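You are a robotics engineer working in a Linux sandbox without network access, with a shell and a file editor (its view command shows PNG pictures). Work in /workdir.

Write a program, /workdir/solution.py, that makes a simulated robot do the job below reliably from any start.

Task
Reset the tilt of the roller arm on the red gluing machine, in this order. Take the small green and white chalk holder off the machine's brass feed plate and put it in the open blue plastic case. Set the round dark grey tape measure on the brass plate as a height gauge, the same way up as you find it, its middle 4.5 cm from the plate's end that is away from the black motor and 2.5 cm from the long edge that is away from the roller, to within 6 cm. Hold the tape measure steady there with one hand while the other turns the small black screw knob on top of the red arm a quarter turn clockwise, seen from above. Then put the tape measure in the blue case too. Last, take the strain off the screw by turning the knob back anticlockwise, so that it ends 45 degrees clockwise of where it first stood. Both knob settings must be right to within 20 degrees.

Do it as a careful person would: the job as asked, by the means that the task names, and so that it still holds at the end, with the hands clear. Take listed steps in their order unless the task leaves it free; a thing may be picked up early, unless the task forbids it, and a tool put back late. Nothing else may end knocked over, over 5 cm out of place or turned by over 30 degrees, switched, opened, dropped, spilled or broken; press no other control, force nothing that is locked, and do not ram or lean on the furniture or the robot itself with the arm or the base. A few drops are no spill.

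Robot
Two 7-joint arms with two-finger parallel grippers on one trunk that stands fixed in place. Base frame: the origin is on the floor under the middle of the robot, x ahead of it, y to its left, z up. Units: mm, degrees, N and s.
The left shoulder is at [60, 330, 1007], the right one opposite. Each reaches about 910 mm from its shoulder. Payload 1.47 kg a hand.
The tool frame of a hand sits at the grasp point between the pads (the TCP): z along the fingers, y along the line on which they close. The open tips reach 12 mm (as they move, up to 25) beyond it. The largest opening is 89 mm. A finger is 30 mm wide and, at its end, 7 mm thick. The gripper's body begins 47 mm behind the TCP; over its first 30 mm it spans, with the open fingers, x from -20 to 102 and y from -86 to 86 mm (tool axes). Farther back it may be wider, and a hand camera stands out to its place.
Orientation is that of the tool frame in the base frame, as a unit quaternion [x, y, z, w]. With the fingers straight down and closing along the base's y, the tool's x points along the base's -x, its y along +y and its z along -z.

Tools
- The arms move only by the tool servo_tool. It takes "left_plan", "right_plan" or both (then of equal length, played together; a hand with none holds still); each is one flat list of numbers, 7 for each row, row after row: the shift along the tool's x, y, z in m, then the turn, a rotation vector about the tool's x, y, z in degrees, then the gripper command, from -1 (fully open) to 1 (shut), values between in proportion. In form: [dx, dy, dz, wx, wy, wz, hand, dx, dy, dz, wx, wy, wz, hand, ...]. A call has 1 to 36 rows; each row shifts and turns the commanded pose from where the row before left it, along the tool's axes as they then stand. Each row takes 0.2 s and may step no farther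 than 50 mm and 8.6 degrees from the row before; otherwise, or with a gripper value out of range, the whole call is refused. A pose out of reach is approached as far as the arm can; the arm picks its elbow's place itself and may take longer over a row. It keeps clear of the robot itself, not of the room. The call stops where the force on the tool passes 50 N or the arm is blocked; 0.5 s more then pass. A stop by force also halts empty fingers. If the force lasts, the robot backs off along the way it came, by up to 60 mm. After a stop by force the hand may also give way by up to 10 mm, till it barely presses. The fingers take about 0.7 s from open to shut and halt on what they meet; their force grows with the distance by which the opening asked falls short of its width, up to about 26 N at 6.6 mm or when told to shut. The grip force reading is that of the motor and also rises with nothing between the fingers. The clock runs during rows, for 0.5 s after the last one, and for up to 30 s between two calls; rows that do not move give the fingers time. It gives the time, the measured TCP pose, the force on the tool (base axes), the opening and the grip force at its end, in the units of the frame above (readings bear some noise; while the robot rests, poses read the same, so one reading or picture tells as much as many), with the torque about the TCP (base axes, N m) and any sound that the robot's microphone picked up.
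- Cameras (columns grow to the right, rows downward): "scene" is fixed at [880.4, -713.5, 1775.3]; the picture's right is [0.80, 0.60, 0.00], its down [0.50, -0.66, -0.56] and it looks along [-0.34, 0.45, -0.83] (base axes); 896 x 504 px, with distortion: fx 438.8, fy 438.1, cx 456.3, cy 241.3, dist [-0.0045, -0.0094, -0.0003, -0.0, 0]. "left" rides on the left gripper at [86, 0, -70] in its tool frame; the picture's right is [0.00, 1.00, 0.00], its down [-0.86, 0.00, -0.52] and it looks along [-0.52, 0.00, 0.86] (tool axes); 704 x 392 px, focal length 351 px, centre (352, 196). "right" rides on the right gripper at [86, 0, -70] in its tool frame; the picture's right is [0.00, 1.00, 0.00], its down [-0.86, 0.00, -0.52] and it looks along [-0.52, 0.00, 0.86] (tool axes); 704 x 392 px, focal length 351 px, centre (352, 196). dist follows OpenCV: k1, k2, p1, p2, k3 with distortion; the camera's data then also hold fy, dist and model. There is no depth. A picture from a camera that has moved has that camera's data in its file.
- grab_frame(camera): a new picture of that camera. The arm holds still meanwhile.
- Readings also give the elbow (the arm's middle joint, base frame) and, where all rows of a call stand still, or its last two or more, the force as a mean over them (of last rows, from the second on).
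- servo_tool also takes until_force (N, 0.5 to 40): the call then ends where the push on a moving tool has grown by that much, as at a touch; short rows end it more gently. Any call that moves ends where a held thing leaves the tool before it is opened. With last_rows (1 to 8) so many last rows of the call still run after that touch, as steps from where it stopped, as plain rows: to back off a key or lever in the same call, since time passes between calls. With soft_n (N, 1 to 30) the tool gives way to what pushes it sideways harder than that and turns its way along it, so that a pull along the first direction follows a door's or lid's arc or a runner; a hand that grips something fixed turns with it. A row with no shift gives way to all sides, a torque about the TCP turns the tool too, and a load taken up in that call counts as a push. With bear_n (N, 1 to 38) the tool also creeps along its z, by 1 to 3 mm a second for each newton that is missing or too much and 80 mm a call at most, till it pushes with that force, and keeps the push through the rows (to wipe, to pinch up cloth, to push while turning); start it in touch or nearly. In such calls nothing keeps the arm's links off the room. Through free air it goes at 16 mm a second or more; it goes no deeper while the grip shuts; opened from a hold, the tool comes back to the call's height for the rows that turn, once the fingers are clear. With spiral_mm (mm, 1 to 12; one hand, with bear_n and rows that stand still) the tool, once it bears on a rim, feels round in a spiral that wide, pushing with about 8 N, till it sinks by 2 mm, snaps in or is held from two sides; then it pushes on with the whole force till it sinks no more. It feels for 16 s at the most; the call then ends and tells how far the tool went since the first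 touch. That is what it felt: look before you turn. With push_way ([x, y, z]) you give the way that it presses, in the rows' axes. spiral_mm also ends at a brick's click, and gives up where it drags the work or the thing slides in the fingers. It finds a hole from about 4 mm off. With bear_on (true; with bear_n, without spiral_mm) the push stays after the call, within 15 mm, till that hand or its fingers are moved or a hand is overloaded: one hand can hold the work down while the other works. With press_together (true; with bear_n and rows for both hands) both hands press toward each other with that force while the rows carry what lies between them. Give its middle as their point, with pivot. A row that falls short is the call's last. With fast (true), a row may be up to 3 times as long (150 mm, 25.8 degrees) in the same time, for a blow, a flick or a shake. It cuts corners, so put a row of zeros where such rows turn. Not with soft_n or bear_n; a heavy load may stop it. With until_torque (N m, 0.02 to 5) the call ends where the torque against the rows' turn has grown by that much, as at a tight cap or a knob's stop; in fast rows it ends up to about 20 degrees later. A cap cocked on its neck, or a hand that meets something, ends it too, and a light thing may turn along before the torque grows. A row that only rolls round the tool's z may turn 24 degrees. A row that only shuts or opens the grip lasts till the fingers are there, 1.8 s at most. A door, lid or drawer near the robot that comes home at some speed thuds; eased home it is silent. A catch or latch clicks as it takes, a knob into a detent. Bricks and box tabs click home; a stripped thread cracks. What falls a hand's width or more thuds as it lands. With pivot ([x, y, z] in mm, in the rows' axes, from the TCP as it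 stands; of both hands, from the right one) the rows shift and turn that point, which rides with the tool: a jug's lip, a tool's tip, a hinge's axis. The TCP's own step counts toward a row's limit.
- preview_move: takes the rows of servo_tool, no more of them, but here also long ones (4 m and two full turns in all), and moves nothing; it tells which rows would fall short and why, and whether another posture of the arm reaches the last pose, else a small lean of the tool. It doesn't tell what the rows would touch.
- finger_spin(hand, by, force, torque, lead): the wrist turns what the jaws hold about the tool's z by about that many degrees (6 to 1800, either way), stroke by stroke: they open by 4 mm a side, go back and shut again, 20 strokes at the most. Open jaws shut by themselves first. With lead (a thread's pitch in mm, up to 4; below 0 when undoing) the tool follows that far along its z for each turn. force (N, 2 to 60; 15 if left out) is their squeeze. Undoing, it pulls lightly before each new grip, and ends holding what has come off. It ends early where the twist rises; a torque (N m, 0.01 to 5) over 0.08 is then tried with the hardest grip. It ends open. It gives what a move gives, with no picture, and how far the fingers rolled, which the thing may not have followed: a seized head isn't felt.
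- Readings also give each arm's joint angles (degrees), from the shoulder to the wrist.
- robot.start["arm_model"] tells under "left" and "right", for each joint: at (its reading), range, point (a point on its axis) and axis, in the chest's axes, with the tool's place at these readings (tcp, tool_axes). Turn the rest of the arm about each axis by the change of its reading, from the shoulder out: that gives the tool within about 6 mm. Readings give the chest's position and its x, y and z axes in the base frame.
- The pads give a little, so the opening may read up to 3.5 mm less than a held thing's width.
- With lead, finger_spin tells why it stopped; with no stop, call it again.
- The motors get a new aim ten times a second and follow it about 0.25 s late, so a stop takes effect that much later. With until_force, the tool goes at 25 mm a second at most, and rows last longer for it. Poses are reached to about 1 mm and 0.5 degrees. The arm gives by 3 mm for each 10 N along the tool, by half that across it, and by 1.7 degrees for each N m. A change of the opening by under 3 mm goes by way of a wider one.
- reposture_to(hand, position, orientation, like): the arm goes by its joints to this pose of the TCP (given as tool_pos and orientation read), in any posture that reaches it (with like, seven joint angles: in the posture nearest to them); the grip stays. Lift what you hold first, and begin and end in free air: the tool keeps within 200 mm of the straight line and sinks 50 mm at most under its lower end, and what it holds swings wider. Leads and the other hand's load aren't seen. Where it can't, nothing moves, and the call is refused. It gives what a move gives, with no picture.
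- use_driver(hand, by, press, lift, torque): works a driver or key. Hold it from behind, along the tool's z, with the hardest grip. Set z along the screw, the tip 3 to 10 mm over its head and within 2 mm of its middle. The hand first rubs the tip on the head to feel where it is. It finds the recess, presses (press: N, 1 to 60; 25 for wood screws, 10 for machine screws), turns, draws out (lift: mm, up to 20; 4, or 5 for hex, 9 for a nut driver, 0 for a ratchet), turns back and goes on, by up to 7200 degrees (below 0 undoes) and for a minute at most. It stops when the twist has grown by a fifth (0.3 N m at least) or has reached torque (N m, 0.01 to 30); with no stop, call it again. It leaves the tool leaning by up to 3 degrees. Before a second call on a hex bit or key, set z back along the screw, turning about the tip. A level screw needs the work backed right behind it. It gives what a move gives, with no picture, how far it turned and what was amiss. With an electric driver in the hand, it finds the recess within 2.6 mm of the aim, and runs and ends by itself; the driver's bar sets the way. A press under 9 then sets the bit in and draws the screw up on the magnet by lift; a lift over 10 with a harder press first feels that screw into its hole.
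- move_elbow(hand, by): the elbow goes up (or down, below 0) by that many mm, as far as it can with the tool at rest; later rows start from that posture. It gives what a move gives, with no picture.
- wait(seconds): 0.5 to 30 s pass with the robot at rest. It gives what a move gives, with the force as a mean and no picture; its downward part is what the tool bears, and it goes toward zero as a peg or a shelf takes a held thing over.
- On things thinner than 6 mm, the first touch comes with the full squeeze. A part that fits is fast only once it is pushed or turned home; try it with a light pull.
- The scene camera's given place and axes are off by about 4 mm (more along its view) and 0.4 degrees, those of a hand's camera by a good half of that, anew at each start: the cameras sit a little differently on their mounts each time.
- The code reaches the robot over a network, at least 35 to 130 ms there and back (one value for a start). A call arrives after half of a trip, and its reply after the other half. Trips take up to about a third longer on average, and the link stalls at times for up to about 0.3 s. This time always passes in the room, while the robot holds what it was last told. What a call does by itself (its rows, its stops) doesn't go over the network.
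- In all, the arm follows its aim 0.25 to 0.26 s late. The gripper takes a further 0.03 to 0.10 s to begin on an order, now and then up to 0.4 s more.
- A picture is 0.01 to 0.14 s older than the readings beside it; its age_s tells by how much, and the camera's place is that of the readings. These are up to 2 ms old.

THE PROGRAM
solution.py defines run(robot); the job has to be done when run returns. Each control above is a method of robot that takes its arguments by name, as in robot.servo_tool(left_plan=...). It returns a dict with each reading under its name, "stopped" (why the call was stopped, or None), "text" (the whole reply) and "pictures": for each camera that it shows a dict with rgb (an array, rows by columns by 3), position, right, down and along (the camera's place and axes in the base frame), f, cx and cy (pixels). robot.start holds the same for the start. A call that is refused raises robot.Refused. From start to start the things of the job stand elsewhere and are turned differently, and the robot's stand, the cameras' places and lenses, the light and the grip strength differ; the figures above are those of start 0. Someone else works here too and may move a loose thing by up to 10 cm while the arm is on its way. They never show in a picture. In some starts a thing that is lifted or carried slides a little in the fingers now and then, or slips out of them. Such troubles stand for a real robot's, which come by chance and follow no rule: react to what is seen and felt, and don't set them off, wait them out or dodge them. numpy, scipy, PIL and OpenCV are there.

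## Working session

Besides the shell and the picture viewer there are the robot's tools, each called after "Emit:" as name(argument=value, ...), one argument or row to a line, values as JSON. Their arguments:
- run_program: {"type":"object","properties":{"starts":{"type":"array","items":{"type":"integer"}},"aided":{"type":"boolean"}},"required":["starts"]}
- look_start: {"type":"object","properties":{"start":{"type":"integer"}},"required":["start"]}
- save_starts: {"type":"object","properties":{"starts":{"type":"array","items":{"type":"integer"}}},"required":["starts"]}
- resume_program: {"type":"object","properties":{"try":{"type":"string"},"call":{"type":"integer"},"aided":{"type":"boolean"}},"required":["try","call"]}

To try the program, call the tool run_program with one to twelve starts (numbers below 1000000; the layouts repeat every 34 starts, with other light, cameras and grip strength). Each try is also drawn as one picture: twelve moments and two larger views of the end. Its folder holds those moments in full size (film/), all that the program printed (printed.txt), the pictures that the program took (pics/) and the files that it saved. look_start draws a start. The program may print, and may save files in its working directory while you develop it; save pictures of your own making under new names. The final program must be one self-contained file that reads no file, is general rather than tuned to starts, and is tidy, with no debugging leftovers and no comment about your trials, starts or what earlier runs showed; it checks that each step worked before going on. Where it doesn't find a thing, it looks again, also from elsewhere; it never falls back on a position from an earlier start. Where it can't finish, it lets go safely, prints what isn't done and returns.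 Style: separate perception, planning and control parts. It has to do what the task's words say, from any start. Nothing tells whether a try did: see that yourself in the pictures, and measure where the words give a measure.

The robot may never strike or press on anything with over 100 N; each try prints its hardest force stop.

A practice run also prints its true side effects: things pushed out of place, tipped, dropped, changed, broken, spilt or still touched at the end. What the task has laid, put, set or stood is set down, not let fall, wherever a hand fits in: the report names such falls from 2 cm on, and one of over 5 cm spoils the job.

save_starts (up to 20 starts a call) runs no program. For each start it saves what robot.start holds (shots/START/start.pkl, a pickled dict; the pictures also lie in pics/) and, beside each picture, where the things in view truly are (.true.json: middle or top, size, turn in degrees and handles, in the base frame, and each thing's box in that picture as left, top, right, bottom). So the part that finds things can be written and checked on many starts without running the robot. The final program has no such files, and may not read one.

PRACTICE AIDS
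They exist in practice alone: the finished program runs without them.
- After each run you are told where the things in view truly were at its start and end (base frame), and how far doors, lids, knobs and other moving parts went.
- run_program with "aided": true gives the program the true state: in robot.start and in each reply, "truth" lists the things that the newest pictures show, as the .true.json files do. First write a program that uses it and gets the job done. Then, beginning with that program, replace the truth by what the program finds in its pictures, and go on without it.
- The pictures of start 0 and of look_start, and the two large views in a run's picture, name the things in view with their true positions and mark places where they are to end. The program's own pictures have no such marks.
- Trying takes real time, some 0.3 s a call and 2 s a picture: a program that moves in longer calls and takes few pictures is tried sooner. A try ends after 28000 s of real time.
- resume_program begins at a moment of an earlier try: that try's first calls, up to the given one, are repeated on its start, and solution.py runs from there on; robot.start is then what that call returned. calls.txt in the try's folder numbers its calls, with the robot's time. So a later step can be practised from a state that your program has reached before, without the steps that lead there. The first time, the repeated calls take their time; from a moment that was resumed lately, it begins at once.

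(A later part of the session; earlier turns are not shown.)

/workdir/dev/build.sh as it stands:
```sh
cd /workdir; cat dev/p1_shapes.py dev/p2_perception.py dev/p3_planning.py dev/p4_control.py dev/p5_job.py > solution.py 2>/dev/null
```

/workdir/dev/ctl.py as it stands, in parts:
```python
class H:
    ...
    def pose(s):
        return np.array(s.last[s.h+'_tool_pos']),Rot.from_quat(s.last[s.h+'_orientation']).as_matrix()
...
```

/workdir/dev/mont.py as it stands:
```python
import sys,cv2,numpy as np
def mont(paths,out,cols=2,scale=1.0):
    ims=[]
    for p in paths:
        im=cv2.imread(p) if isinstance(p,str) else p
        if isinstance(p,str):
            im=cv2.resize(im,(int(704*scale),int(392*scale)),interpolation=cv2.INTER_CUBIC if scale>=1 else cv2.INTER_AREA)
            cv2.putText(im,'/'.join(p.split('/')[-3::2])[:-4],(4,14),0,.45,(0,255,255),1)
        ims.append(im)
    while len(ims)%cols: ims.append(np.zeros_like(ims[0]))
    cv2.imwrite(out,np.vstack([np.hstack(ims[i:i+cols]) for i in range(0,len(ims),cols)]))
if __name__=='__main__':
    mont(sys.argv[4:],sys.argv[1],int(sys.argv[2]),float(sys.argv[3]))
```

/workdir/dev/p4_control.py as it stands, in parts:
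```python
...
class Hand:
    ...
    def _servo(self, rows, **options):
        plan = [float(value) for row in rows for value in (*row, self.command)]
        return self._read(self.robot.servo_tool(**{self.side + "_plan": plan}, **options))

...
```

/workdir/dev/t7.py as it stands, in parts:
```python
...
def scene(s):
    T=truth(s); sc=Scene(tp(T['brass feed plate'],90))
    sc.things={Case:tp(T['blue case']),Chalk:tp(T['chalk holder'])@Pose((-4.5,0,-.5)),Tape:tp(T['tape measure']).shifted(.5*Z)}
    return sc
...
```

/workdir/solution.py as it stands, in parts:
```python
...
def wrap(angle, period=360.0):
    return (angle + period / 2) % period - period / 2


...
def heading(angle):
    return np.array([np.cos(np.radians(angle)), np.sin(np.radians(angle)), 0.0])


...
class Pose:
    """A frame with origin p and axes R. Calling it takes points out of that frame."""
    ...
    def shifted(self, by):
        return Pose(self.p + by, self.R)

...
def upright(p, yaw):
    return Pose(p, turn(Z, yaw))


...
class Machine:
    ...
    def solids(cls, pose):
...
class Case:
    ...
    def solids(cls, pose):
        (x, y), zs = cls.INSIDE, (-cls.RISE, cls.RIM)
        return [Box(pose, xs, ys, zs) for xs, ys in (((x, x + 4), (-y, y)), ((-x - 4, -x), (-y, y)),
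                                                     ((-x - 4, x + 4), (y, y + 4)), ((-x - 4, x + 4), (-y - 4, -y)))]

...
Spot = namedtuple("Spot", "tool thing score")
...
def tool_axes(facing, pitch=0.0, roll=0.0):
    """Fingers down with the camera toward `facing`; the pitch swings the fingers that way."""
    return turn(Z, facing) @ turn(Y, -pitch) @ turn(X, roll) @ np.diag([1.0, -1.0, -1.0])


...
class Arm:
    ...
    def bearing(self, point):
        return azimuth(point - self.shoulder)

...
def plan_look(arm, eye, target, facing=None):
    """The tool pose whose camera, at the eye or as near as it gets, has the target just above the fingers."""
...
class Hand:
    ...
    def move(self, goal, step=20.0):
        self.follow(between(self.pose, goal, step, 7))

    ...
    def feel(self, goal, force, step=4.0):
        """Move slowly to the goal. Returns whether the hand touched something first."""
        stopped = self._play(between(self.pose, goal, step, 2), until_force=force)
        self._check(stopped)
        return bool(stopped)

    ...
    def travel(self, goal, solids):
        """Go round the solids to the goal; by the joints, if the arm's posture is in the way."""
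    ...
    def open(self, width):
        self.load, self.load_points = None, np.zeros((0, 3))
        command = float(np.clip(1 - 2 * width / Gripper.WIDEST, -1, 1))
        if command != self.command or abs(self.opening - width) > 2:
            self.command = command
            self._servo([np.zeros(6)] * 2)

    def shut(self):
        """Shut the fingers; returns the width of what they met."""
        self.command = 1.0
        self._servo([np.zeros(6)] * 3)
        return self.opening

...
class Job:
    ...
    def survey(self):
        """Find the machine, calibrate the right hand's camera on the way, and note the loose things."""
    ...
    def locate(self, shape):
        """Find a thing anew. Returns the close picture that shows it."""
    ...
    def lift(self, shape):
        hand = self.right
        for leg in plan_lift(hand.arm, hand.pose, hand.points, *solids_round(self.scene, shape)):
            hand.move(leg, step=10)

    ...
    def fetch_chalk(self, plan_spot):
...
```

Emit:
run_program(
  starts=[0,1,2,3],
  aided=true,
)

```text
start 0: the program ran to its end; ended at 402 s after 246 calls; force stops 0; side effects: none; picture: runs/015_start0/film.png
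truly, at the start (base frame, mm): chalk holder middle [798.0, -420.0, 887.0], turned -22.0 degrees; blue case top [685.0, 55.0, 724.0], turned 44.0 degrees; tape measure middle [412.0, -163.0, 753.0], turned 173.0 degrees; brass feed plate top [779.0, -416.0, 881.0], turned -135.0 degrees; roller gap knob middle [883.0, -554.0, 963.0], turned to -0.0 degrees (shut -180.0, open 540.0)
truly, at the end (base frame, mm): chalk holder middle [695.0, 30.0, 730.0], turned 33.0 degrees; blue case top [685.0, 55.0, 724.0], turned 44.0 degrees; tape measure middle [671.0, 61.0, 757.0], turned -146.0 degrees; brass feed plate top [779.0, -416.0, 881.0], turned -135.0 degrees; roller gap knob middle [883.0, -554.0, 963.0], turned to 44.4 degrees (shut -180.0, open 540.0)
truly, parts that move: roller gap knob turns from -180 (shut) to 540 (open) degrees: -0 at the start, -0 to 89 on the way, 44.4 at the end; pressure roller turns from 0 (shut) to 360 (open) degrees: 0 at the start, 0 to 0 on the way, -0 at the end; glue roller turns from 0 (shut) to 360 (open) degrees: 0 at the start, 0 to 0 on the way, 0 at the end; glue valve turns from 65 (shut) to 0 (open) degrees: 65 at the start, 65 to 65 on the way, 65 at the end; gap screw slides from -3 (shut) to 7 (open) mm: -0 at the start, -0 to -0 on the way, -0 at the end; pressure arm turns from 0 (shut) to 14 (open) degrees: -0 at the start, -0 to 0.5 on the way, 0.2 at the end
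Done: find the machine
the chalk holder is at [ 793.6 -418.3  886.8], turned -23
the chalk holder is at [ 761.6 -410.6  886.8], turned -12
the chalk holder is at [693.1  27.9 725.8], turned 34
Done: put the chalk holder in the case
the tape measure is at [ 412.6 -163.4  753.8], turned 173
Trouble: the thing slipped out of the fingers
the tape measure is at [ 414.1 -162.7  753.8], turned 174
the tape measure is at [ 736.7 -395.1  914.8], turned 133
Done: set the tape measure on the plate
Trouble: the fingers met something on the way to the tape measure
the tape measure is at [ 736.8 -394.9  914.8], turned 133
the tape measure is at [ 713.7 -369.5  914.8], turned 133
the knob stands at 0.0 degrees
the knob stands at 30.5 degrees
Trouble: the right arm fell short of its aim
the knob stands at 30.5 degrees
the knob stands at 61.3 degrees
the knob stands at 90.1 degrees
Done: hold the tape measure and turn the knob a quarter turn clockwise
the blue case is at [684.9  54.8 724.3], turned 44
the tape measure is at [ 714.  -369.9  914.8], turned 133
the tape measure is at [671.7  61.2 757.8], turned -146
Done: put the tape measure in the case
the knob stands at 90.6 degrees
the knob stands at 67.0 degrees
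the knob stands at 44.6 degrees
Done: turn the knob back to 45 degrees
The job is done.

start 1: the program ran to its end; ended at 350 s after 197 calls; force stops 0; side effects: none; picture: runs/015_start1/film.png
truly, at the start (base frame, mm): chalk holder middle [811.0, -449.0, 887.0], turned 25.0 degrees; blue case top [672.0, 125.0, 724.0], turned -46.0 degrees; tape measure middle [406.0, -123.0, 753.0], turned -150.0 degrees; brass feed plate top [779.0, -416.0, 881.0], turned -135.0 degrees; roller gap knob middle [883.0, -554.0, 963.0], turned to -0.0 degrees (shut -180.0, open 540.0)
truly, at the end (base frame, mm): chalk holder middle [674.0, 101.0, 729.0], turned 14.0 degrees; blue case top [672.0, 125.0, 724.0], turned -46.0 degrees; tape measure middle [671.0, 138.0, 757.0], turned -167.0 degrees; brass feed plate top [779.0, -416.0, 881.0], turned -135.0 degrees; roller gap knob middle [883.0, -554.0, 963.0], turned to 45.3 degrees (shut -180.0, open 540.0)
truly, parts that move: roller gap knob turns from -180 (shut) to 540 (open) degrees: -0 at the start, -0.1 to 89.1 on the way, 45.3 at the end; pressure roller turns from 0 (shut) to 360 (open) degrees: 0 at the start, 0 to 0 on the way, -0 at the end; glue roller turns from 0 (shut) to 360 (open) degrees: 0 at the start, 0 to 0 on the way, 0 at the end; glue valve turns from 65 (shut) to 0 (open) degrees: 65 at the start, 65 to 65 on the way, 65 at the end; gap screw slides from -3 (shut) to 7 (open) mm: -0 at the start, -0 to -0 on the way, -0 at the end; pressure arm turns from 0 (shut) to 14 (open) degrees: -0 at the start, -0 to 0.5 on the way, 0.3 at the end
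Done: find the machine
the chalk holder is at [ 805.8 -454.4  885.3], turned 25
the chalk holder is at [669.1  99.3 728.3], turned 14
Done: put the chalk holder in the case
the tape measure is at [ 406.8 -123.1  752.3], turned -150
the tape measure is at [ 738.9 -394.8  913.3], turned 134
Done: set the tape measure on the plate
the tape measure is at [ 711.6 -369.   913.3], turned 133
the knob stands at 0.0 degrees
the knob stands at 30.5 degrees
the knob stands at 60.7 degrees
the knob stands at 89.6 degrees
Done: hold the tape measure and turn the knob a quarter turn clockwise
the blue case is at [671.1 124.1 722.8], turned 134
the tape measure is at [ 711.8 -371.3  913.3], turned 134
the tape measure is at [671.2 137.8 756.3], turned -167
Done: put the tape measure in the case
the knob stands at 89.5 degrees
the knob stands at 67.3 degrees
the knob stands at 46.2 degrees
Done: turn the knob back to 45 degrees
The job is done.

start 2: the program ran to its end; ended at 217 s after 111 calls; force stops 0; side effects: none; picture: runs/015_start2/film.png
truly, at the start (base frame, mm): chalk holder middle [795.0, -464.0, 887.0], turned -54.0 degrees; blue case top [509.0, 21.0, 724.0], turned -179.0 degrees; tape measure middle [429.0, -231.0, 753.0], turned 48.0 degrees; brass feed plate top [779.0, -416.0, 881.0], turned -135.0 degrees; roller gap knob middle [883.0, -554.0, 963.0], turned to -0.0 degrees (shut -180.0, open 540.0)
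truly, at the end (base frame, mm): chalk holder middle [403.0, -15.0, 725.0], turned 123.0 degrees; blue case top [509.0, 21.0, 724.0], turned -179.0 degrees; tape measure middle [429.0, -231.0, 753.0], turned 48.0 degrees; brass feed plate top [779.0, -416.0, 881.0], turned -135.0 degrees; roller gap knob middle [883.0, -554.0, 963.0], turned to -0.0 degrees (shut -180.0, open 540.0)
truly, parts that move: roller gap knob turns from -180 (shut) to 540 (open) degrees: -0 at the start, -0 to -0 on the way, -0 at the end; pressure roller turns from 0 (shut) to 360 (open) degrees: 0 at the start, 0 to 0 on the way, 0 at the end; glue roller turns from 0 (shut) to 360 (open) degrees: 0 at the start, 0 to 0 on the way, 0 at the end; gap screw slides from -3 (shut) to 7 (open) mm: -0 at the start, -0 to -0 on the way, -0 at the end; glue valve turns from 65 (shut) to 0 (open) degrees: 65 at the start, 65 to 65 on the way, 65 at the end; pressure arm turns from 0 (shut) to 14 (open) degrees: -0 at the start, -0 to -0 on the way, -0 at the end
Done: find the machine
the chalk holder is at [ 792.4 -460.6  884.9], turned -55
Trouble: the chalk holder did not come to rest where it should
Trouble: the blue case was not found
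Trouble: the blue case was not found
Trouble: the thing slipped out of the fingers
Trouble: the right arm was stopped: stopped in row 1 (right hand): the held thing left the tool; the commanded pose is now the measured one
Not done: put the chalk holder in the case; set the tape measure on the plate; hold the tape measure and turn the knob a quarter turn clockwise; put the tape measure in the case; turn the knob back to 45 degrees

start 3: the program ran to its end; ended at 373 s after 217 calls; force stops 0; side effects: none; picture: runs/015_start3/film.png
truly, at the start (base frame, mm): chalk holder middle [793.0, -432.0, 887.0], turned -45.0 degrees; blue case top [470.0, -87.0, 724.0], turned 45.0 degrees; tape measure middle [367.0, -30.0, 753.0], turned -152.0 degrees; brass feed plate top [779.0, -416.0, 881.0], turned -135.0 degrees; roller gap knob middle [883.0, -554.0, 963.0], turned to -0.0 degrees (shut -180.0, open 540.0)
truly, at the end (base frame, mm): chalk holder middle [477.0, -109.0, 729.0], turned 35.0 degrees; blue case top [470.0, -87.0, 724.0], turned 45.0 degrees; tape measure middle [447.0, -71.0, 757.0], turned -144.0 degrees; brass feed plate top [779.0, -416.0, 881.0], turned -135.0 degrees; roller gap knob middle [883.0, -554.0, 963.0], turned to 44.0 degrees (shut -180.0, open 540.0)
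truly, parts that move: roller gap knob turns from -180 (shut) to 540 (open) degrees: -0 at the start, -0 to 89 on the way, 44 at the end; pressure roller turns from 0 (shut) to 360 (open) degrees: 0 at the start, 0 to 0 on the way, 0 at the end; glue roller turns from 0 (shut) to 360 (open) degrees: 0 at the start, 0 to 0 on the way, 0 at the end; gap screw slides from -3 (shut) to 7 (open) mm: -0 at the start, -0 to 1 on the way, 0.5 at the end; glue valve turns from 65 (shut) to 0 (open) degrees: 65 at the start, 65 to 65 on the way, 65 at the end; pressure arm turns from 0 (shut) to 14 (open) degrees: -0 at the start, -0 to 0.5 on the way, 0.2 at the end
Trouble: the machine was not made out clearly
Done: find the machine
the chalk holder is at [ 790.4 -429.3  886.5], turned -45
the chalk holder is at [ 473.6 -112.6  729.5], turned 35
Done: put the chalk holder in the case
the tape measure is at [366.9 -30.5 753.5], turned -152
the tape measure is at [ 738.5 -395.7  914.5], turned 133
Done: set the tape measure on the plate
the tape measure is at [ 711.9 -368.9  914.5], turned 133
the knob stands at 0.0 degrees
the knob stands at 31.7 degrees
the knob stands at 62.2 degrees
the knob stands at 88.8 degrees
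Done: hold the tape measure and turn the knob a quarter turn clockwise
the blue case is at [470.3 -87.4 724. ], turned 45
the tape measure is at [ 712.5 -369.1  914.5], turned 131
the tape measure is at [446.8 -71.1 757.5], turned -144
Done: put the tape measure in the case
the knob stands at 89.0 degrees
the knob stands at 68.2 degrees
the knob stands at 43.9 degrees
Done: turn the knob back to 45 degrees
The job is done.
```

```bash
cd /workdir; c(){ sed -n "$2p" runs/$1/trace.txt | sed -e 's/servo_tool //; s/follow<//; s/stopped in row/row/; s/; the commanded pose.*line, as far along as the tool got//; s/; the commanded pose is now the measured one//; s/the force on the tool changed by as much as was asked/TOUCH/; s/ tNone//g; s/\.0\b//g; s/(right hand)://' | cut -c1-${3:-230}; }; grep -n "left the tool\|met some" runs/015_start0/trace.txt | cut -c1-20; c 015_start0 19,29; echo; c 015_start0 58,112 200
```

```text
73:73 follow<move<li
19 shut<drag_chalk<fetch_chalk<stow R n=3 d=[0. 0. 0.] g=1.00  | t=48.9 p=[722.9, -431, 1043.9] F=[1.1, -0.1, 0.2] o=0
20 travel<drag_chalk<fetch_chalk<stow R n=8 d=[36.3  0.6 78.1] g=1.00  | t=51.1 p=[783.6, -425.9, 984.1] F=[-0.5, 0.3, 0.8] o=0
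21 look<drag_chalk<fetch_chalk<stow grab_frame  [chalk [798, -420, 887] y-22 t0] [blue  [685, 55, 724] y44] [tape  [412, -163, 753] y173 t1] [rolle -0]
22 move<drag_chalk<fetch_chalk<stow R n=2 d=[ 0.5 -5.2 20.8] g=1.00  | t=52.2 p=[783.3, -426.7, 962.6] F=[0.5, 0.8, 0.4] o=0
23 feel<drag_chalk<fetch_chalk<stow R n=9 d=[ 1.2 -9.1 33.8] g=1.00 until_force=3 | t=54.6 p=[785, -425.9, 926.3] F=[-0.6, -0.3, 0.2] o=0
24 feel<drag_chalk<fetch_chalk<stow R n=8 d=[-0.6 -4.4 15. ] g=1.00 until_force=3 | t=56.9 p=[785.4, -425.9, 914.2] F=[0, 0.5, 0.8] o=0 STOP row 8  TOUCH
25 slide<drag_chalk<fetch_chalk<stow R n=7 d=[-15.8   2.    0.5] g=1.00 bear_n=4 | t=58.8 p=[774, -436.8, 907.9] F=[1.2, -0.4, 1.5] o=0
26 move<drag_chalk<fetch_chalk<stow R n=4 d=[  0.   16.9 -62.8] g=1.00  | t=60.3 p=[774.1, -437.7, 972.2] F=[-0.8, 0.1, 0] o=0
27 travel<look_from<look_closely<locate R n=8 d=[-37.9  -2.  -87. ] g=1.00  | t=63.3 p=[711.3, -440.8, 1045.1] F=[0.4, 0, 0.4] o=0
28 open<look_from<look_closely<locate<fetch_chalk R n=2 d=[0. 0. 0.] g=-1.00  | t=65 p=[711.6, -441.4, 1045.2] F=[-0.7, 0.1, -0.3] o=88.8
29 look<look_from<look_closely<locate<fetch_chalk grab_frame  [chalk [766, -411, 887] y-12 t90] [blue  [685, 55, 724] y44] [tape  [412, -163, 753] y173 t1] [rolle -0]

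58 look<look_from<look_closely<locate<is_stowed grab_frame  [chalk [695, 30, 730] y33 t90] [blue  [685, 55, 724] y44] [tape  [412, -163, 753] y173 t1] [rolle -0]
59 travel<look_from<look_closely<locate R n=5 d=[-80.3  23.9 -16.5] g=-1.00  | t=117.3 p=[607, -36.8, 882] F=[0.4, 0.6, -0.2] o=88.7
60 look<look_from<look_closely<locate<is_stowed grab_frame  [chalk [695, 30, 730] y33 t90] [blue  [685, 55, 724] y44] [tape  [412, -163, 753] y173 t1] [rolle -0]
61 travel<look_from<look_closely<locate R n=8 d=[-213.1   26.3 -184.2] g=-1.00  | t=120.4 p=[374.5, -194, 918.8] F=[-0.6, -0.8, 0.2] o=88.7
62 look<look_from<look_closely<locate<set_gauge grab_frame  [chalk [695, 30, 730] y33 t90] [blue  [685, 55, 724] y44] [tape  [412, -163, 753] y173 t1] [rolle -0]
63 open<grip<fetch_tape<set_gauge R n=2 d=[0. 0. 0.] g=-0.35  | t=123.1 p=[374.8, -194.4, 919.1] F=[0.3, 0.1, -0.3] o=59.9
64 travel<grip<fetch_tape<set_gauge R n=6 d=[ 15.6 -17.9  94.8] g=-0.35  | t=124.8 p=[410, -163.2, 832.6] F=[-0.2, -0.1, 0.3] o=59.9
65 look<grip<fetch_tape<set_gauge grab_frame  [chalk [695, 30, 730] y33 t90] [blue  [685, 55, 724] y44] [tape  [412, -163, 753] y173 t1] [rolle -0]
66 move<settle<grip<fetch_tape R n=1 d=[ 1.3 -0.4 -0.9] g=-0.35  | t=125.8 p=[410.8, -163.6, 833.6] F=[0.5, 0.7, 0.5] o=59.9
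67 move<settle<grip<fetch_tape R n=1 d=[ 0.3 -0.7 -0.1] g=-0.35  | t=126.5 p=[410.3, -162.7, 833.6] F=[-0.2, -0.1, -0.3] o=59.9
68 move<settle<grip<fetch_tape R n=1 d=[0.9 0.1 0. ] g=-0.35  | t=127.3 p=[411.6, -162.7, 833.6] F=[0.2, -0.2, 1] o=59.9
69 feel<grip<fetch_tape<set_gauge R n=13 d=[-9.4  0.5 51. ] g=-0.35 until_force=4 | t=130.4 p=[411.3, -161.7, 782.2] F=[0.2, -0.5, -0.4] o=59.9
70 feel<grip<fetch_tape<set_gauge R n=7 d=[-2.3  1.3 13.3] g=-0.35 until_force=4 | t=132.4 p=[411.3, -163, 768.5] F=[0, -0.1, 0.2] o=59.9
71 shut<grip<fetch_tape<set_gauge R n=3 d=[0. 0. 0.] g=1.00  | t=134 p=[411.5, -162.8, 768.5] F=[0.4, -0.9, -0.1] o=31.9
72 move<lift<set_gauge R n=2 d=[  2.6   0.  -14.8] g=1.00  | t=135 p=[411, -163.9, 783.4] F=[0.2, -1, -3.9] o=31.9
73 move<lift<set_gauge R n=7 d=[ 11.6  -1.  -64.1] g=1.00  | t=137.3 p=[412.5, -162.3, 849.6] F=[0.3, -0.5, -0.2] o=0.1 STOP row 7  the held thing left the tool
74 has_load<move<lift<set_gauge wait  | t=138.3 p=[412.5, -162.4, 849.5] F=[-0.4, -0.2, -0.3] o=0.1 Lo=88.5 LF=[-0.7, 0.9, 0.2]
75 travel<look_from<look_closely<locate R n=5 d=[-25.5  23.1 -76.5] g=1.00  | t=139.9 p=[371.6, -194.2, 916.8] F=[-0.7, 0.1, 1.3] o=0.1
76 open<look_from<look_closely<locate<set_gauge R n=2 d=[0. 0. 0.] g=-1.00  | t=141.5 p=[372.1, -193.3, 917.2] F=[-0.1, -0.4, -0.5] o=88.7
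77 look<look_from<look_closely<locate<set_gauge grab_frame  [chalk [695, 30, 730] y33 t90] [blue  [685, 55, 724] y44] [tape  [414, -163, 753] y174 t1] [rolle -0]
78 open<grip<fetch_tape<set_gauge R n=2 d=[0. 0. 0.] g=-0.35  | t=144 p=[372.1, -193.4, 917.2] F=[0.1, -0.5, -0.1] o=59.8
79 travel<grip<fetch_tape<set_gauge R n=6 d=[ 19.8 -16.4  94.1] g=-0.35  | t=145.9 p=[413.7, -162.5, 832.4] F=[-0.5, -0.3, 0.4] o=59.8
80 look<grip<fetch_tape<set_gauge grab_frame  [chalk [695, 30, 730] y33 t90] [blue  [685, 55, 724] y44] [tape  [414, -163, 753] y174 t1] [rolle -0]
81 move<settle<grip<fetch_tape R n=1 d=[-0.4  0.6 -1.4] g=-0.35  | t=146.8 p=[412.7, -163.7, 833.8] F=[-0.4, 0.1, -0.8] o=59.8
82 move<settle<grip<fetch_tape R n=1 d=[ 0.2 -0.7  0.1] g=-0.35  | t=147.6 p=[412.6, -162.4, 833.6] F=[0.2, -0.1, -0.4] o=59.8
83 move<settle<grip<fetch_tape R n=1 d=[ 0.5  0.5 -0. ] g=-0.35  | t=148.3 p=[412.9, -162.9, 833.6] F=[0.3, -0.3, -0.1] o=59.8
84 feel<grip<fetch_tape<set_gauge R n=13 d=[-8.8  0.3 51.1] g=-0.35 until_force=4 | t=151.5 p=[412, -163.2, 782.7] F=[0.3, 0.3, -0.4] o=59.8
85 feel<grip<fetch_tape<set_gauge R n=8 d=[-1.5 -0.3 13.9] g=-0.35 until_force=4 | t=153.6 p=[412.3, -163.2, 768.8] F=[-0.1, 0.7, -0.6] o=59.8
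86 shut<grip<fetch_tape<set_gauge R n=3 d=[0. 0. 0.] g=1.00  | t=155.2 p=[412.3, -163.1, 768.9] F=[-0.1, -0.6, -0.9] o=31.8
87 move<lift<set_gauge R n=2 d=[  2.6   0.  -14.8] g=1.00  | t=156.1 p=[413, -162.3, 783.4] F=[0.8, 0, -2.2] o=31.8
88 move<lift<set_gauge R n=7 d=[ 10.9   1.  -64.6] g=1.00  | t=158.1 p=[411.6, -164.8, 849.5] F=[0.1, 0.1, -3.2] o=31.8
89 travel<set_gauge R n=20 d=[401.6  66.6 -79.3] g=1.00  | t=162.9 p=[738.4, -392.8, 990.8] F=[0.1, -0.2, -2.2] o=31.8
90 move<settle<set_gauge R n=3 d=[-5.7  1.8 25.3] g=1.00  | t=164 p=[735.1, -392.7, 966.6] F=[0, 0.7, -2.6] o=31.8
91 move<settle<set_gauge R n=1 d=[ 0.8 -0.6  1.9] g=1.00  | t=164.8 p=[736.5, -392.8, 965.2] F=[-0.2, 0.2, -2.5] o=31.8
92 feel<set_down<set_gauge R n=6 d=[-4.   0.5 23. ] g=1.00 until_force=3 | t=166.7 p=[736.7, -392.5, 942.4] F=[0.4, -0.9, -1.9] o=31.8
93 feel<set_down<set_gauge R n=13 d=[-4.1  0.8 24.2] g=1.00 until_force=3 | t=169.2 p=[735.5, -393.4, 930.2] F=[0.7, -0.8, -1.3] o=31.8 STOP row 10  TOUCH
94 has_load<feel<set_down<set_gauge wait  | t=170.2 p=[735.8, -393.3, 930.2] F=[-1, 0.2, -1.7] o=31.8 Lo=88.5 LF=[-0.7, 0.5, 0.2]
95 open<set_down<set_gauge R n=2 d=[0. 0. 0.] g=0.06  | t=171.4 p=[735.9, -393.8, 930.1] F=[-0.3, -0.4, 0.9] o=41.8
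96 move<set_down<set_gauge R n=4 d=[  5.3   0.1 -29.5] g=0.06  | t=172.7 p=[735.7, -394.2, 960.2] F=[-0.1, 0.1, -0.5] o=41.8
97 move<set_down<set_gauge R n=3 d=[  8.    0.2 -44.3] g=0.06  | t=173.9 p=[735.6, -393.1, 1004.8] F=[0.3, -0.6, -0.3] o=41.8
98 travel<look_from<look_closely<locate R n=7 d=[-28.8  40.3 -83.7] g=0.06  | t=176 p=[665.5, -409.3, 1073] F=[0, -0.2, -0.2] o=41.8
99 open<look_from<look_closely<locate<set_gauge R n=2 d=[0. 0. 0.] g=-1.00  | t=177.5 p=[665.7, -409.3, 1072.9] F=[-0.5, 0.5, 0] o=88.6
100 look<look_from<look_closely<locate<set_gauge grab_frame  [chalk [695, 30, 730] y33 t90] [blue  [685, 55, 724] y44] [tape  [737, -395, 915] y133 t0] [rolle -0]
101 open<grip<fetch_tape<offer_gauge<gauged_turn R n=2 d=[0. 0. 0.] g=-0.03  | t=180.2 p=[665.7, -409.3, 1072.9] F=[-0.2, -0.3, 0.4] o=45.8
102 travel<grip<fetch_tape<offer_gauge R n=8 d=[ 13.5 -23.3  84.8] g=-0.03  | t=182.6 p=[714.2, -391.8, 998.9] F=[0.4, -0.5, -0.1] o=45.8
103 look<grip<fetch_tape<offer_gauge<gauged_turn grab_frame  [chalk [695, 30, 730] y33 t90] [blue  [685, 55, 724] y44] [tape  [737, -395, 915] y133 t0] [rolle -0]
104 move<settle<grip<fetch_tape R n=1 d=[-0.3  1.7  0.7] g=-0.03  | t=183.5 p=[711.8, -393, 997.9] F=[0.1, 0.1, 1] o=45.8
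105 move<settle<grip<fetch_tape R n=1 d=[ 0.5 -0.8 -0.3] g=-0.03  | t=184.4 p=[712.9, -392.7, 997.3] F=[0.4, 0.9, -0.2] o=45.8
106 move<settle<grip<fetch_tape R n=1 d=[-0.   0.2 -0.9] g=-0.03  | t=185.1 p=[712.9, -392.6, 998.5] F=[0.1, -0.3, 0.2] o=45.8
107 feel<grip<fetch_tape<offer_gauge<gauged_turn R n=14 d=[ 14.6 -12.6  48.6] g=-0.03 until_force=4 | t=187.8 p=[724.2, -393.8, 970.8] F=[0.4, 0.4, 0.8] o=45.8 STOP row 11  TOUCH
108 move<grip<fetch_tape<offer_gauge R n=2 d=[ -8.6   7.5 -27.4] g=-0.03  | t=188.8 p=[712.1, -393.3, 997.6] F=[-0.2, 1.1, 0.1] o=45.8
109 travel<look_from<look_closely<locate R n=8 d=[-15.5  27.1 -82.9] g=-0.03  | t=191.1 p=[665.7, -410.5, 1072.9] F=[0.2, 0.1, 0.8] o=45.8
110 open<look_from<look_closely<locate<set_gauge R n=2 d=[0. 0. 0.] g=-1.00  | t=192.4 p=[666.2, -410.1, 1072.9] F=[0.7, 0.7, 0.3] o=88.8
111 look<look_from<look_closely<locate<set_gauge grab_frame  [chalk [695, 30, 730] y33 t90] [blue  [685, 55, 724] y44] [tape  [737, -395, 915] y133 t0] [rolle -0]
112 open<grip<fetch_tape<offer_gauge<gauged_turn R n=2 d=[0. 0. 0.] g=-0.03  | t=195.3 p=[666.2, -410.2, 1072.8] F=[-0.4, 0.2, 0.1] o=45.7
```

```bash
cd /workdir; cat > dev/c.sh <<'EOF'
sed -n "$2p" /workdir/runs/$1/trace.txt | sed -e 's/servo_tool //; s/follow<//; s/stopped in row/row/; s/; the commanded pose.*line, as far along as the tool got//; s/; the commanded pose is now the measured one//; s/the force on the tool changed by as much as was asked/TOUCH/; s/ tNone//g; s/\.0\b//g; s/(right hand)://; s/look_from<look_closely<locate/LOC/; s/grab_frame //; s/until_force/uf/; s/ \[rolle -0\]//; s/  */ /g' | cut -c1-${3:-230}
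EOF
sh dev/c.sh 015_start2 30,111 210 | grep -v "settle"; ls runs/015_start2/pics | grep png | tr '\n' ' '; ls runs/015_start0/pics | grep png | head -16 | tr '\n' ' '
```

```text
30 travel<stow R n=3 d=[-17.8 0.4 57.8] g=1.00 | t=76.5 p=[490.3, 41.9, 863.6] F=[-0.4, 0.6, -0.4] o=8.1
31 look<stow [chalk [458, 23, 839] y30 t2] [blue [509, 21, 724] y-179] [tape [429, -231, 753] y48 t1]
35 feel<set_down<stow R n=9 d=[-11.2 -0.3 31.1] g=1.00 uf=3 | t=82.8 p=[490, 39.5, 774.3] F=[0.4, 0.2, -0.3] o=8.1 STOP row 9 TOUCH
36 has_load<feel<set_down<stow wait | t=83.9 p=[490.2, 39.5, 774.5] F=[-0.1, 0.3, -0.3] o=8.1 Lo=89 LF=[0.9, 0.5, -0.5]
37 move<set_down<stow R n=2 d=[ 9.7 -0.4 -26.5] g=1.00 | t=85 p=[488.4, 40.7, 802.4] F=[-0.2, 0, 0] o=8.1
38 travel<LOC R n=7 d=[ 25.2 26.7 -128.6] g=1.00 | t=87 p=[491.2, 11.2, 934.9] F=[-0.4, -0.1, -0.6] o=8.1
39 look<LOC<stow [chalk [463, -12, 922] y38 t17] [blue [509, 21, 724] y-179] [tape [429, -231, 753] y48 t1]
40 travel<LOC R n=5 d=[-90.8 10. -18.9] g=1.00 | t=89.3 p=[424.7, -55.3, 911.2] F=[0.2, -0.2, -0.2] o=8.1
41 look<LOC<stow [chalk [401, -72, 883] y38 t8] [blue [509, 21, 724] y-179] [tape [429, -231, 753] y48 t1]
42 travel<LOC R n=8 d=[156.7 -21.1 20.6] g=1.00 | t=91.9 p=[536.7, 61.5, 953.3] F=[-0.7, 0.8, 0.2] o=8.1
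43 look<LOC<stow [chalk [506, 37, 950] y36 t32] [blue [509, 21, 724] y-179] [tape [429, -231, 753] y48 t1]
44 travel<look_from<sweep<locate R n=26 d=[ 27. 509.7 -194.2] g=1.00 | t=98 p=[626.8, -430.5, 1231.2] F=[0.5, 0.5, -0.4] o=8.1
45 look<look_from<sweep<locate<stow [chalk [597, -426, 1205] y-10 t5] [blue [509, 21, 724] y-179] [tape [429, -231, 753] y48 t1]
46 travel<look_from<sweep<locate R n=13 d=[-127.9 -234.6 -90.6] g=1.00 | t=101.6 p=[456.8, -202.1, 1238.3] F=[0.7, 0.2, 0.4] o=8.1
47 look<look_from<sweep<locate<stow [chalk [423, -213, 1219] y18 t7] [blue [509, 21, 724] y-179] [tape [429, -231, 753] y48 t1]
48 travel<look_from<sweep<locate R n=10 d=[ 99.5 -167.8 67.5] g=1.00 | t=104.3 p=[484.5, 2, 1229.6] F=[-0.7, 1.1, -0.2] o=8.1
49 look<look_from<sweep<locate<stow [chalk [461, -17, 1203] y38 t6] [blue [509, 21, 724] y-179] [tape [429, -231, 753] y48 t1]
50 travel<LOC R n=14 d=[-120.8 -7.6 269.3] g=1.00 | t=108.4 p=[488.7, 14.6, 935.4] F=[-0.2, -0.8, 0.2] o=8.1
51 look<LOC<stow [chalk [459, -9, 921] y38 t16] [blue [509, 21, 724] y-179] [tape [429, -231, 753] y48 t1]
52 travel<LOC R n=5 d=[-91.3 13.3 -18.5] g=1.00 | t=111 p=[427.4, -52.9, 914.3] F=[0.2, -0.6, 0.1] o=8.1
53 look<LOC<stow [chalk [404, -70, 886] y38 t10] [blue [509, 21, 724] y-179] [tape [429, -231, 753] y48 t1]
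54 travel<LOC R n=8 d=[152.2 -21. 21.8] g=1.00 | t=114.2 p=[532.5, 56.6, 951.7] F=[-1.2, -0.2, 0] o=8.1
55 look<LOC<stow [chalk [501, 32, 948] y36 t30] [blue [509, 21, 724] y-179] [tape [429, -231, 753] y48 t1]
56 travel<look_from<sweep<locate R n=34 d=[ -67.4 661.3 -114. ] g=1.00 | t=122 p=[448.6, -626, 1200.8] F=[0.3, 0.2, -0.2] o=8.1
57 travel<look_from<sweep<locate R n=4 d=[47.6 70.1 -0. ] g=1.00 | t=123.6 p=[433.6, -705.2, 1228.1] F=[-0.1, 0.2, -0.1] o=8.1
58 look<look_from<sweep<locate<stow [chalk [412, -684, 1200] y-45 t9] [blue [509, 21, 724] y-179] [tape [429, -231, 753] y48 t1]
59 travel<look_from<sweep<locate R n=13 d=[ -89.5 -240.7 -68.4] g=1.00 | t=127.2 p=[464.4, -436.5, 1242.1] F=[0.1, -0.5, -1.2] o=8.1
60 look<look_from<sweep<locate<stow [chalk [430, -428, 1220] y-15 t3] [blue [509, 21, 724] y-179] [tape [429, -231, 753] y48 t1]
61 travel<look_from<sweep<locate R n=12 d=[ 120. -213.7 91.4] g=1.00 | t=131.2 p=[626.2, -229.4, 1225.5] F=[-0.5, -0.1, -0.5] o=8.1
62 look<look_from<sweep<locate<stow [chalk [598, -234, 1195] y10 t12] [blue [509, 21, 724] y-179] [tape [429, -231, 753] y48 t1]
63 travel<look_from<sweep<locate R n=21 d=[ -66.9 -429.9 -65.1] g=1.00 | t=136.3 p=[301.7, 87.5, 1233.6] F=[-0.9, -0.2, 0.1] o=8.1
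64 look<look_from<sweep<locate<stow [chalk [285, 60, 1206] y60 t7] [blue [509, 21, 724] y-179] [tape [429, -231, 753] y48 t1]
65 travel<LOC R n=17 d=[-59.1 195.3 296.1] g=1.00 | t=142 p=[492.4, 8.5, 935.3] F=[-0.4, -0.3, 0.7] o=8.1
66 look<LOC<stow [chalk [462, -15, 918] y37 t10] [blue [509, 21, 724] y-179] [tape [429, -231, 753] y48 t1]
67 travel<LOC R n=5 d=[-90.5 7.4 -18. ] g=1.00 | t=143.9 p=[423.5, -52, 912.6] F=[0.3, -0.5, 0.1] o=8.1
68 look<LOC<stow [chalk [401, -68, 881] y38 t15] [blue [509, 21, 724] y-179] [tape [429, -231, 753] y48 t1]
69 travel<LOC R n=8 d=[155.1 -17. 21.5] g=1.00 | t=146.5 p=[536, 55.5, 953.3] F=[0.4, -0.9, -0.7] o=8.1
70 look<LOC<stow [chalk [503, 30, 947] y37 t25] [blue [509, 21, 724] y-179] [tape [429, -231, 753] y48 t1]
71 travel<LOC R n=4 d=[-65.3 5.7 14.5] g=1.00 | t=148.3 p=[490, 12.3, 931.9] F=[0.2, 0.1, 0.2] o=8.1
72 look<LOC<stow [chalk [460, -12, 915] y38 t10] [blue [509, 21, 724] y-179] [tape [429, -231, 753] y48 t1]
73 travel<LOC R n=5 d=[-89.5 11.8 -21.4] g=1.00 | t=150.3 p=[424.1, -52.9, 909.8] F=[-0.1, 0.2, 0.7] o=8.1
74 look<LOC<stow [chalk [402, -69, 878] y38 t15] [blue [509, 21, 724] y-179] [tape [429, -231, 753] y48 t1]
75 travel<LOC R n=8 d=[156.2 -18.7 18.7] g=1.00 | t=152.8 p=[535.9, 55.4, 956.5] F=[-0.1, -0.4, 0.2] o=8.1
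76 look<LOC<stow [chalk [503, 30, 949] y37 t24] [blue [509, 21, 724] y-179] [tape [429, -231, 753] y48 t1]
77 travel<look_from<sweep<locate R n=26 d=[ 28.3 503.3 -192.5] g=1.00 | t=159.2 p=[624.9, -428.3, 1230.2] F=[0.2, -0.3, 0.2] o=8.1
78 look<look_from<sweep<locate<stow [chalk [597, -423, 1198] y-10 t16] [blue [509, 21, 724] y-179] [tape [429, -231, 753] y48 t1]
79 travel<look_from<sweep<locate R n=13 d=[-125.5 -232.8 -90.1] g=1.00 | t=162.6 p=[458.5, -197.4, 1239.7] F=[0, -0.2, 0] o=8.1
80 look<look_from<sweep<locate<stow [chalk [425, -208, 1216] y18 t2] [blue [509, 21, 724] y-179] [tape [429, -231, 753] y48 t1]
81 travel<look_from<sweep<locate R n=10 d=[ 95.4 -164.7 66.5] g=1.00 | t=165.4 p=[487.1, 0.7, 1230] F=[-0.4, -0.7, -0.3] o=8.1
82 look<look_from<sweep<locate<stow [chalk [464, -16, 1198] y38 t15] [blue [509, 21, 724] y-179] [tape [429, -231, 753] y48 t1]
83 travel<LOC R n=14 d=[-122.3 -10. 269. ] g=1.00 | t=169.3 p=[487.4, 11.2, 932.8] F=[-0.4, 0.5, 0.5] o=8.1
84 look<LOC<stow [chalk [457, -13, 914] y38 t7] [blue [509, 21, 724] y-179] [tape [429, -231, 753] y48 t1]
85 travel<LOC R n=5 d=[-87.3 10.6 -19.1] g=1.00 | t=171.2 p=[424.9, -51.7, 913.7] F=[0.3, -0.8, -0.3] o=8.1
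86 look<LOC<stow [chalk [402, -67, 879] y38 t21] [blue [509, 21, 724] y-179] [tape [429, -231, 753] y48 t1]
87 travel<LOC R n=8 d=[153.7 -19. 22.1] g=1.00 | t=173.6 p=[534, 57.2, 950.6] F=[-1, -1, -0.2] o=8.1
88 look<LOC<stow [chalk [501, 31, 941] y37 t19] [blue [509, 21, 724] y-179] [tape [429, -231, 753] y48 t1]
89 travel<look_from<sweep<locate R n=34 d=[ -69.8 661.3 -115.9] g=1.00 | t=181.5 p=[447.6, -625.7, 1203] F=[-0.5, 0.8, 0.3] o=8.1
90 travel<look_from<sweep<locate R n=4 d=[47.5 69.5 2.2] g=1.00 | t=183.1 p=[436.4, -700.5, 1230.6] F=[-0.5, 0, 0.1] o=8.1
91 look<look_from<sweep<locate<stow [chalk [415, -681, 1195] y-45 t21] [blue [509, 21, 724] y-179] [tape [429, -231, 753] y48 t1]
92 travel<look_from<sweep<locate R n=12 d=[ -90. -235.6 -66.4] g=1.00 | t=186.3 p=[461.9, -441.1, 1238.8] F=[-0.6, -0.5, 0.9] o=8.1
93 look<look_from<sweep<locate<stow [chalk [428, -431, 1210] y-15 t10] [blue [509, 21, 724] y-179] [tape [429, -231, 753] y48 t1]
94 travel<look_from<sweep<locate R n=13 d=[ 123.5 -218.3 89.8] g=1.00 | t=189.7 p=[627.6, -231.7, 1227.3] F=[0.4, 0.6, 0.4] o=8.1
95 look<look_from<sweep<locate<stow [chalk [602, -235, 1190] y10 t25] [blue [509, 21, 724] y-179] [tape [429, -231, 753] y48 t1]
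96 travel<look_from<sweep<locate R n=21 d=[ -68.2 -432.5 -63.6] g=1.00 | t=194.7 p=[303.3, 89.8, 1231.1] F=[0.8, -0.8, -0.3] o=8.1
97 look<look_from<sweep<locate<stow [chalk [287, 64, 1196] y60 t20] [blue [509, 21, 724] y-179] [tape [429, -231, 753] y48 t1]
98 travel<LOC R n=17 d=[-59.8 194.3 293.8] g=1.00 | t=199.6 p=[490.5, 10.5, 934.1] F=[-0.7, 1, -0.2] o=8.1
99 look<LOC<stow [chalk [460, -14, 909] y38 t4] [blue [509, 21, 724] y-179] [tape [429, -231, 753] y48 t1]
100 travel<LOC R n=5 d=[-89.8 9.3 -19. ] g=1.00 | t=201.4 p=[423.7, -52, 915.3] F=[-0.4, -0.7, 0] o=8.1
101 look<LOC<stow [chalk [403, -66, 876] y37 t29] [blue [509, 21, 724] y-179] [tape [429, -231, 753] y48 t1]
102 travel<LOC R n=8 d=[153.9 -18.3 23.7] g=1.00 | t=204 p=[534.9, 56.8, 952.4] F=[0.1, 0.3, -0.5] o=8.1
103 look<LOC<stow [chalk [500, 29, 937] y38 t9] [blue [509, 21, 724] y-179] [tape [429, -231, 753] y48 t1]
104 travel<LOC R n=4 d=[-65.1 7. 13.8] g=1.00 | t=205.7 p=[489.9, 12.1, 931.8] F=[-0.8, -0.1, -0.5] o=8.1
105 look<LOC<stow [chalk [459, -12, 906] y38 t6] [blue [509, 21, 724] y-179] [tape [429, -231, 753] y48 t1]
106 travel<LOC R n=5 d=[-89.2 11.1 -21.6] g=1.00 | t=207.9 p=[423.3, -52.6, 912.3] F=[0, -0.5, 1.2] o=0 ## heard: thud
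107 has_load<travel<look_from<look_closely wait | t=209 p=[423.4, -52.5, 912.3] F=[0.5, 1.1, 0] o=0 Lo=89 LF=[0.1, -0.5, 0.1]
108 travel<LOC R n=14 d=[238.8 454.2 -62.4] g=1.00 | t=209.9 p=[424.3, -54.5, 912.5] F=[-0.4, 0.1, -0.7] o=0 STOP row 1 the held thing left the tool
109 travel<clear_hands L n=1 d=[ 0.1 -0.3 0.3] g=-1.00 | t=210.8 p=[371.4, 547.9, 1196.7] F=[0.1, -0.2, 0.4] o=89
110 travel<clear_hands R n=11 d=[ 75.6 273.2 -307.5] g=1.00 | t=214.4 p=[434.9, -361.6, 1194.9] F=[-0.3, 0.2, -0.2] o=0
111 open<clear_hands R n=2 d=[0. 0. 0.] g=-1.00 | t=216.8 p=[434.8, -362.5, 1194.7] F=[-0.6, -0.9, 0.6] o=89
000_left.png 000_right.png 000_scene.png 005_right.png 007_right.png 010_right.png 012_right.png 015_right.png 017_right.png 020_right.png 023_right.png 027_right.png 040_right.png 050_right.png 052_right.png 054_right.png 057_right.png 059_right.png 062_right.png 064_right.png 067_right.png 069_right.png 073_right.png 075_right.png 078_right.png 080_right.png 083_right.png 085_right.png 087_right.png 089_right.png 092_right.png 094_right.png 097_right.png 099_right.png 101_right.png 104_right.png 106_right.png 108_right.png 112_right.png 114_right.png 116_right.png 119_right.png 121_right.png 123_right.png 125_right.png 128_right.png 000_left.png 000_right.png 000_scene.png 005_right.png 007_right.png 010_right.png 012_right.png 015_right.png 017_right.png 020_right.png 023_right.png 027_right.png 037_right.png 039_right.png 042_right.png 046_right.png 
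```

```bash
cd /workdir; sh dev/c.sh 015_start2 17,30 210; P=runs/015_start2/pics; python3 dev/mont.py dev/m0.png 3 0.75 $P/023_right.png $P/027_right.png $P/040_right.png $P/050_right.png runs/015_start0/pics/037_right.png runs/015_start0/pics/042_right.png
```

```text
17 travel<LOC R n=9 d=[ 4. 140.7 87.6] g=-1.00 | t=44.8 p=[721.4, -474.2, 1042.6] F=[-0.3, -0.3, 0.7] o=88.5
18 look<LOC<is_stowed [chalk [795, -464, 887] y-54 t0] [blue [509, 21, 724] y-179] [tape [429, -231, 753] y48 t1]
19 open<grip<fetch_chalk<stow R n=2 d=[0. 0. 0.] g=0.42 | t=52.6 p=[721.4, -474.2, 1042.6] F=[0.8, 0.1, -0.2] o=25.8
20 travel<grip<fetch_chalk<stow R n=8 d=[ 14.2 -43. 84.4] g=0.42 | t=54.8 p=[788, -452, 975.5] F=[-1.1, -0.5, 0.6] o=25.8
21 look<grip<fetch_chalk<stow [chalk [795, -464, 887] y-54 t0] [blue [509, 21, 724] y-179] [tape [429, -231, 753] y48 t1]
22 move<settle<grip<fetch_chalk R n=1 d=[0.3 1.2 1.1] g=0.42 | t=55.9 p=[787.6, -453.4, 973.3] F=[-0.6, -0.3, 0.6] o=25.8
23 move<settle<grip<fetch_chalk R n=1 d=[ 0.1 0.1 -1.3] g=0.42 | t=56.8 p=[787.3, -453.3, 974.9] F=[0, 0.5, 0.2] o=25.8
24 feel<grip<fetch_chalk<stow R n=14 d=[-18. -0. 49.2] g=0.42 uf=4 | t=60.2 p=[787.3, -453, 923.1] F=[-0.2, -0.4, 0] o=25.8
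25 feel<grip<fetch_chalk<stow R n=7 d=[-4.5 0.1 12.8] g=0.42 uf=4 | t=62.2 p=[787, -453.7, 909.9] F=[0.8, 0.1, 1.5] o=25.8
26 shut<grip<fetch_chalk<stow R n=3 d=[0. 0. 0.] g=1.00 | t=63.7 p=[787.1, -453.3, 909.7] F=[-0.1, 1.4, 2.3] o=8.1
27 move<lift<stow R n=2 d=[ 5.2 0. -14.1] g=1.00 | t=64.8 p=[786.4, -453.1, 925.2] F=[0.8, -0.9, -0.5] o=8.1
28 move<lift<stow R n=7 d=[ 23. -0.3 -60.3] g=1.00 | t=66.8 p=[789, -453.1, 989.7] F=[-0.4, 0.1, 0.1] o=8.1
29 travel<stow R n=34 d=[-374.9 -367.9 -40.8] g=1.00 | t=75.2 p=[486.6, 39.2, 923.1] F=[-1.3, -0.2, -0.4] o=8.1
30 travel<stow R n=3 d=[-17.8 0.4 57.8] g=1.00 | t=76.5 p=[490.3, 41.9, 863.6] F=[-0.4, 0.6, -0.4] o=8.1
```

View /workdir/dev/m0.png

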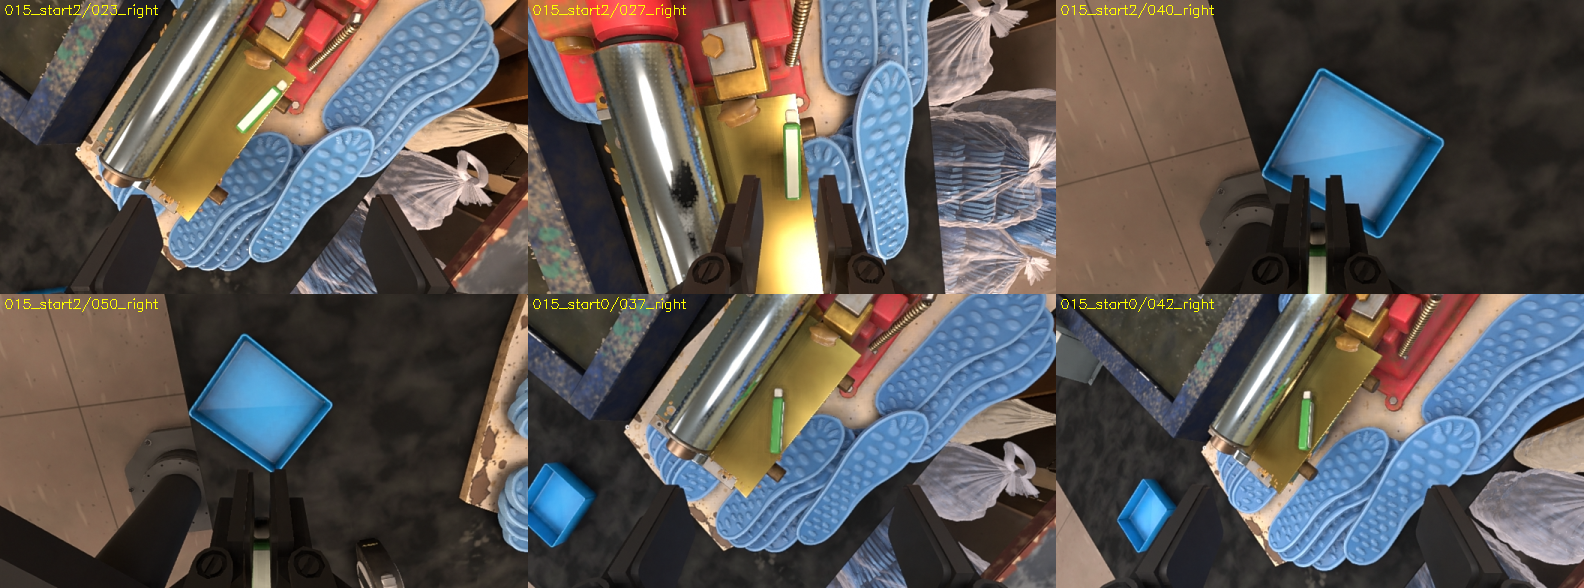

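```bash
cd /workdir
cat > dev/x3.py <<'EOF'


import json
LOG = []


def shoot(job, tag, place, sweeps=False):
    hand = job.right
    away = job.scene.machine.R @ -Y
    poses = [(place + side * away + 260 * Z, place) for side in (45, -90, 130)]
    sh = hand.arm.shoulder
    if sweeps:
        poses += [(sh + n * heading(b) + 330 * Z, sh + f * heading(b) - 250 * Z) for b, n, f in job.SWEEP]
    for eye, target in poses:
        hand.travel(plan_look(hand.arm, eye, target), job.solids())
        if not hand.load:
            hand.open(89)
        T = snap(job, tag)
    return T


def snap(job, tag):
    hand = job.right
    r = job.robot.grab_frame(camera="right")
    T = {t["name"]: t for t in r["truth"] if t["name"].startswith(("tape", "chalk", "blue case"))}
    LOG.append(dict(tag=tag, opening=hand.opening, p=hand.pose.p.tolist(), R=hand.pose.R.tolist(), truth=T,
                    cam=list(map(float, r["pictures"]["right"]["position"])),
                    mount=[hand.mount.p.tolist(), hand.mount.R.tolist()],
                    machine=[job.scene.machine.p.tolist(), job.scene.machine.R.tolist()]))
    json.dump(LOG, open("log.json", "w"))
    return T


def show(tag, t):
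    print(tag, t["centre"], t["size"], t["yaw"], t["tilt"], t["foot_top_z"])


def run(robot):
    job = Job(robot)
    job.survey()
    hand = job.right
    job.locate(Tape)
    t = job.scene.things[Tape]
    facing = t.yaw if abs(wrap(t.yaw - hand.arm.bearing(t.p))) < 90 else wrap(t.yaw + 180)
    place = t.p
    mode = 0 if t.p[1] > -140 else 1
    for k in range(2):
        job.scene.things.pop(Tape, None)
        a, b = tool_axes(facing, 45), tool_axes(facing, -45)
        hand.open(64)
        hand.travel(Pose(place + 120 * Z, a), job.solids())
        hand.move(Pose(place + 8 * Z - 8 * a[:, 2], a), 10)
        snap(job, "pre")
        print("grip", hand.shut())
        hand.move(hand.pose.shifted(50 * Z))
        snap(job, "held")
        hand.move(Pose(hand.pose.p, b))
        snap(job, "held")
        hand.feel(hand.pose.shifted(-70 * Z), 3.0)
        hand.open(64)
        hand.move(hand.pose.shifted(110 * Z))
        T = shoot(job, f"turned{k}", place, True)
        show(f"turned{k}", T["tape measure"])
        place = np.array(T["tape measure"]["centre"])
    a = tool_axes(facing, 0)
    hand.open(64)
    hand.travel(Pose(place + 120 * Z, a), job.solids())
    hand.move(Pose(place + 15 * Z, a), 10)
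    print("grip", hand.shut())
    hand.move(hand.pose.shifted(45 * Z))
    hand.move(Pose(hand.pose.p, tool_axes(facing, 0, 40 if mode else -40)))
    hand.open(89)
    hand.move(hand.pose.shifted(110 * Z))
    T = shoot(job, "lying", place, True)
    show("lying", T["tape measure"])
    job.scene.things[Tape] = upright(T["tape measure"]["centre"], 0)
    job.locate(Chalk)
    job.fetch_chalk(lambda grasp: Spot(None, None, 0))
    job.lift(Chalk)
    snap(job, "heldchalk")
    spot = job.scene.machine((-20, -85, -60) if mode else (-150, 20, -40))
    hand.travel(Pose(spot, tool_axes(-20, 20, 25 if mode else 0)), job.solids(without=Chalk))
    snap(job, "heldchalk")
    hand.open(50)
    hand.move(hand.pose.shifted(130 * Z))
    T = shoot(job, "chalk", spot - 60 * Z, True)
    show("chalk", T["chalk holder"])
EOF
sh dev/build.sh; cat dev/x3.py >> solution.py
```

```text
(no output)
```

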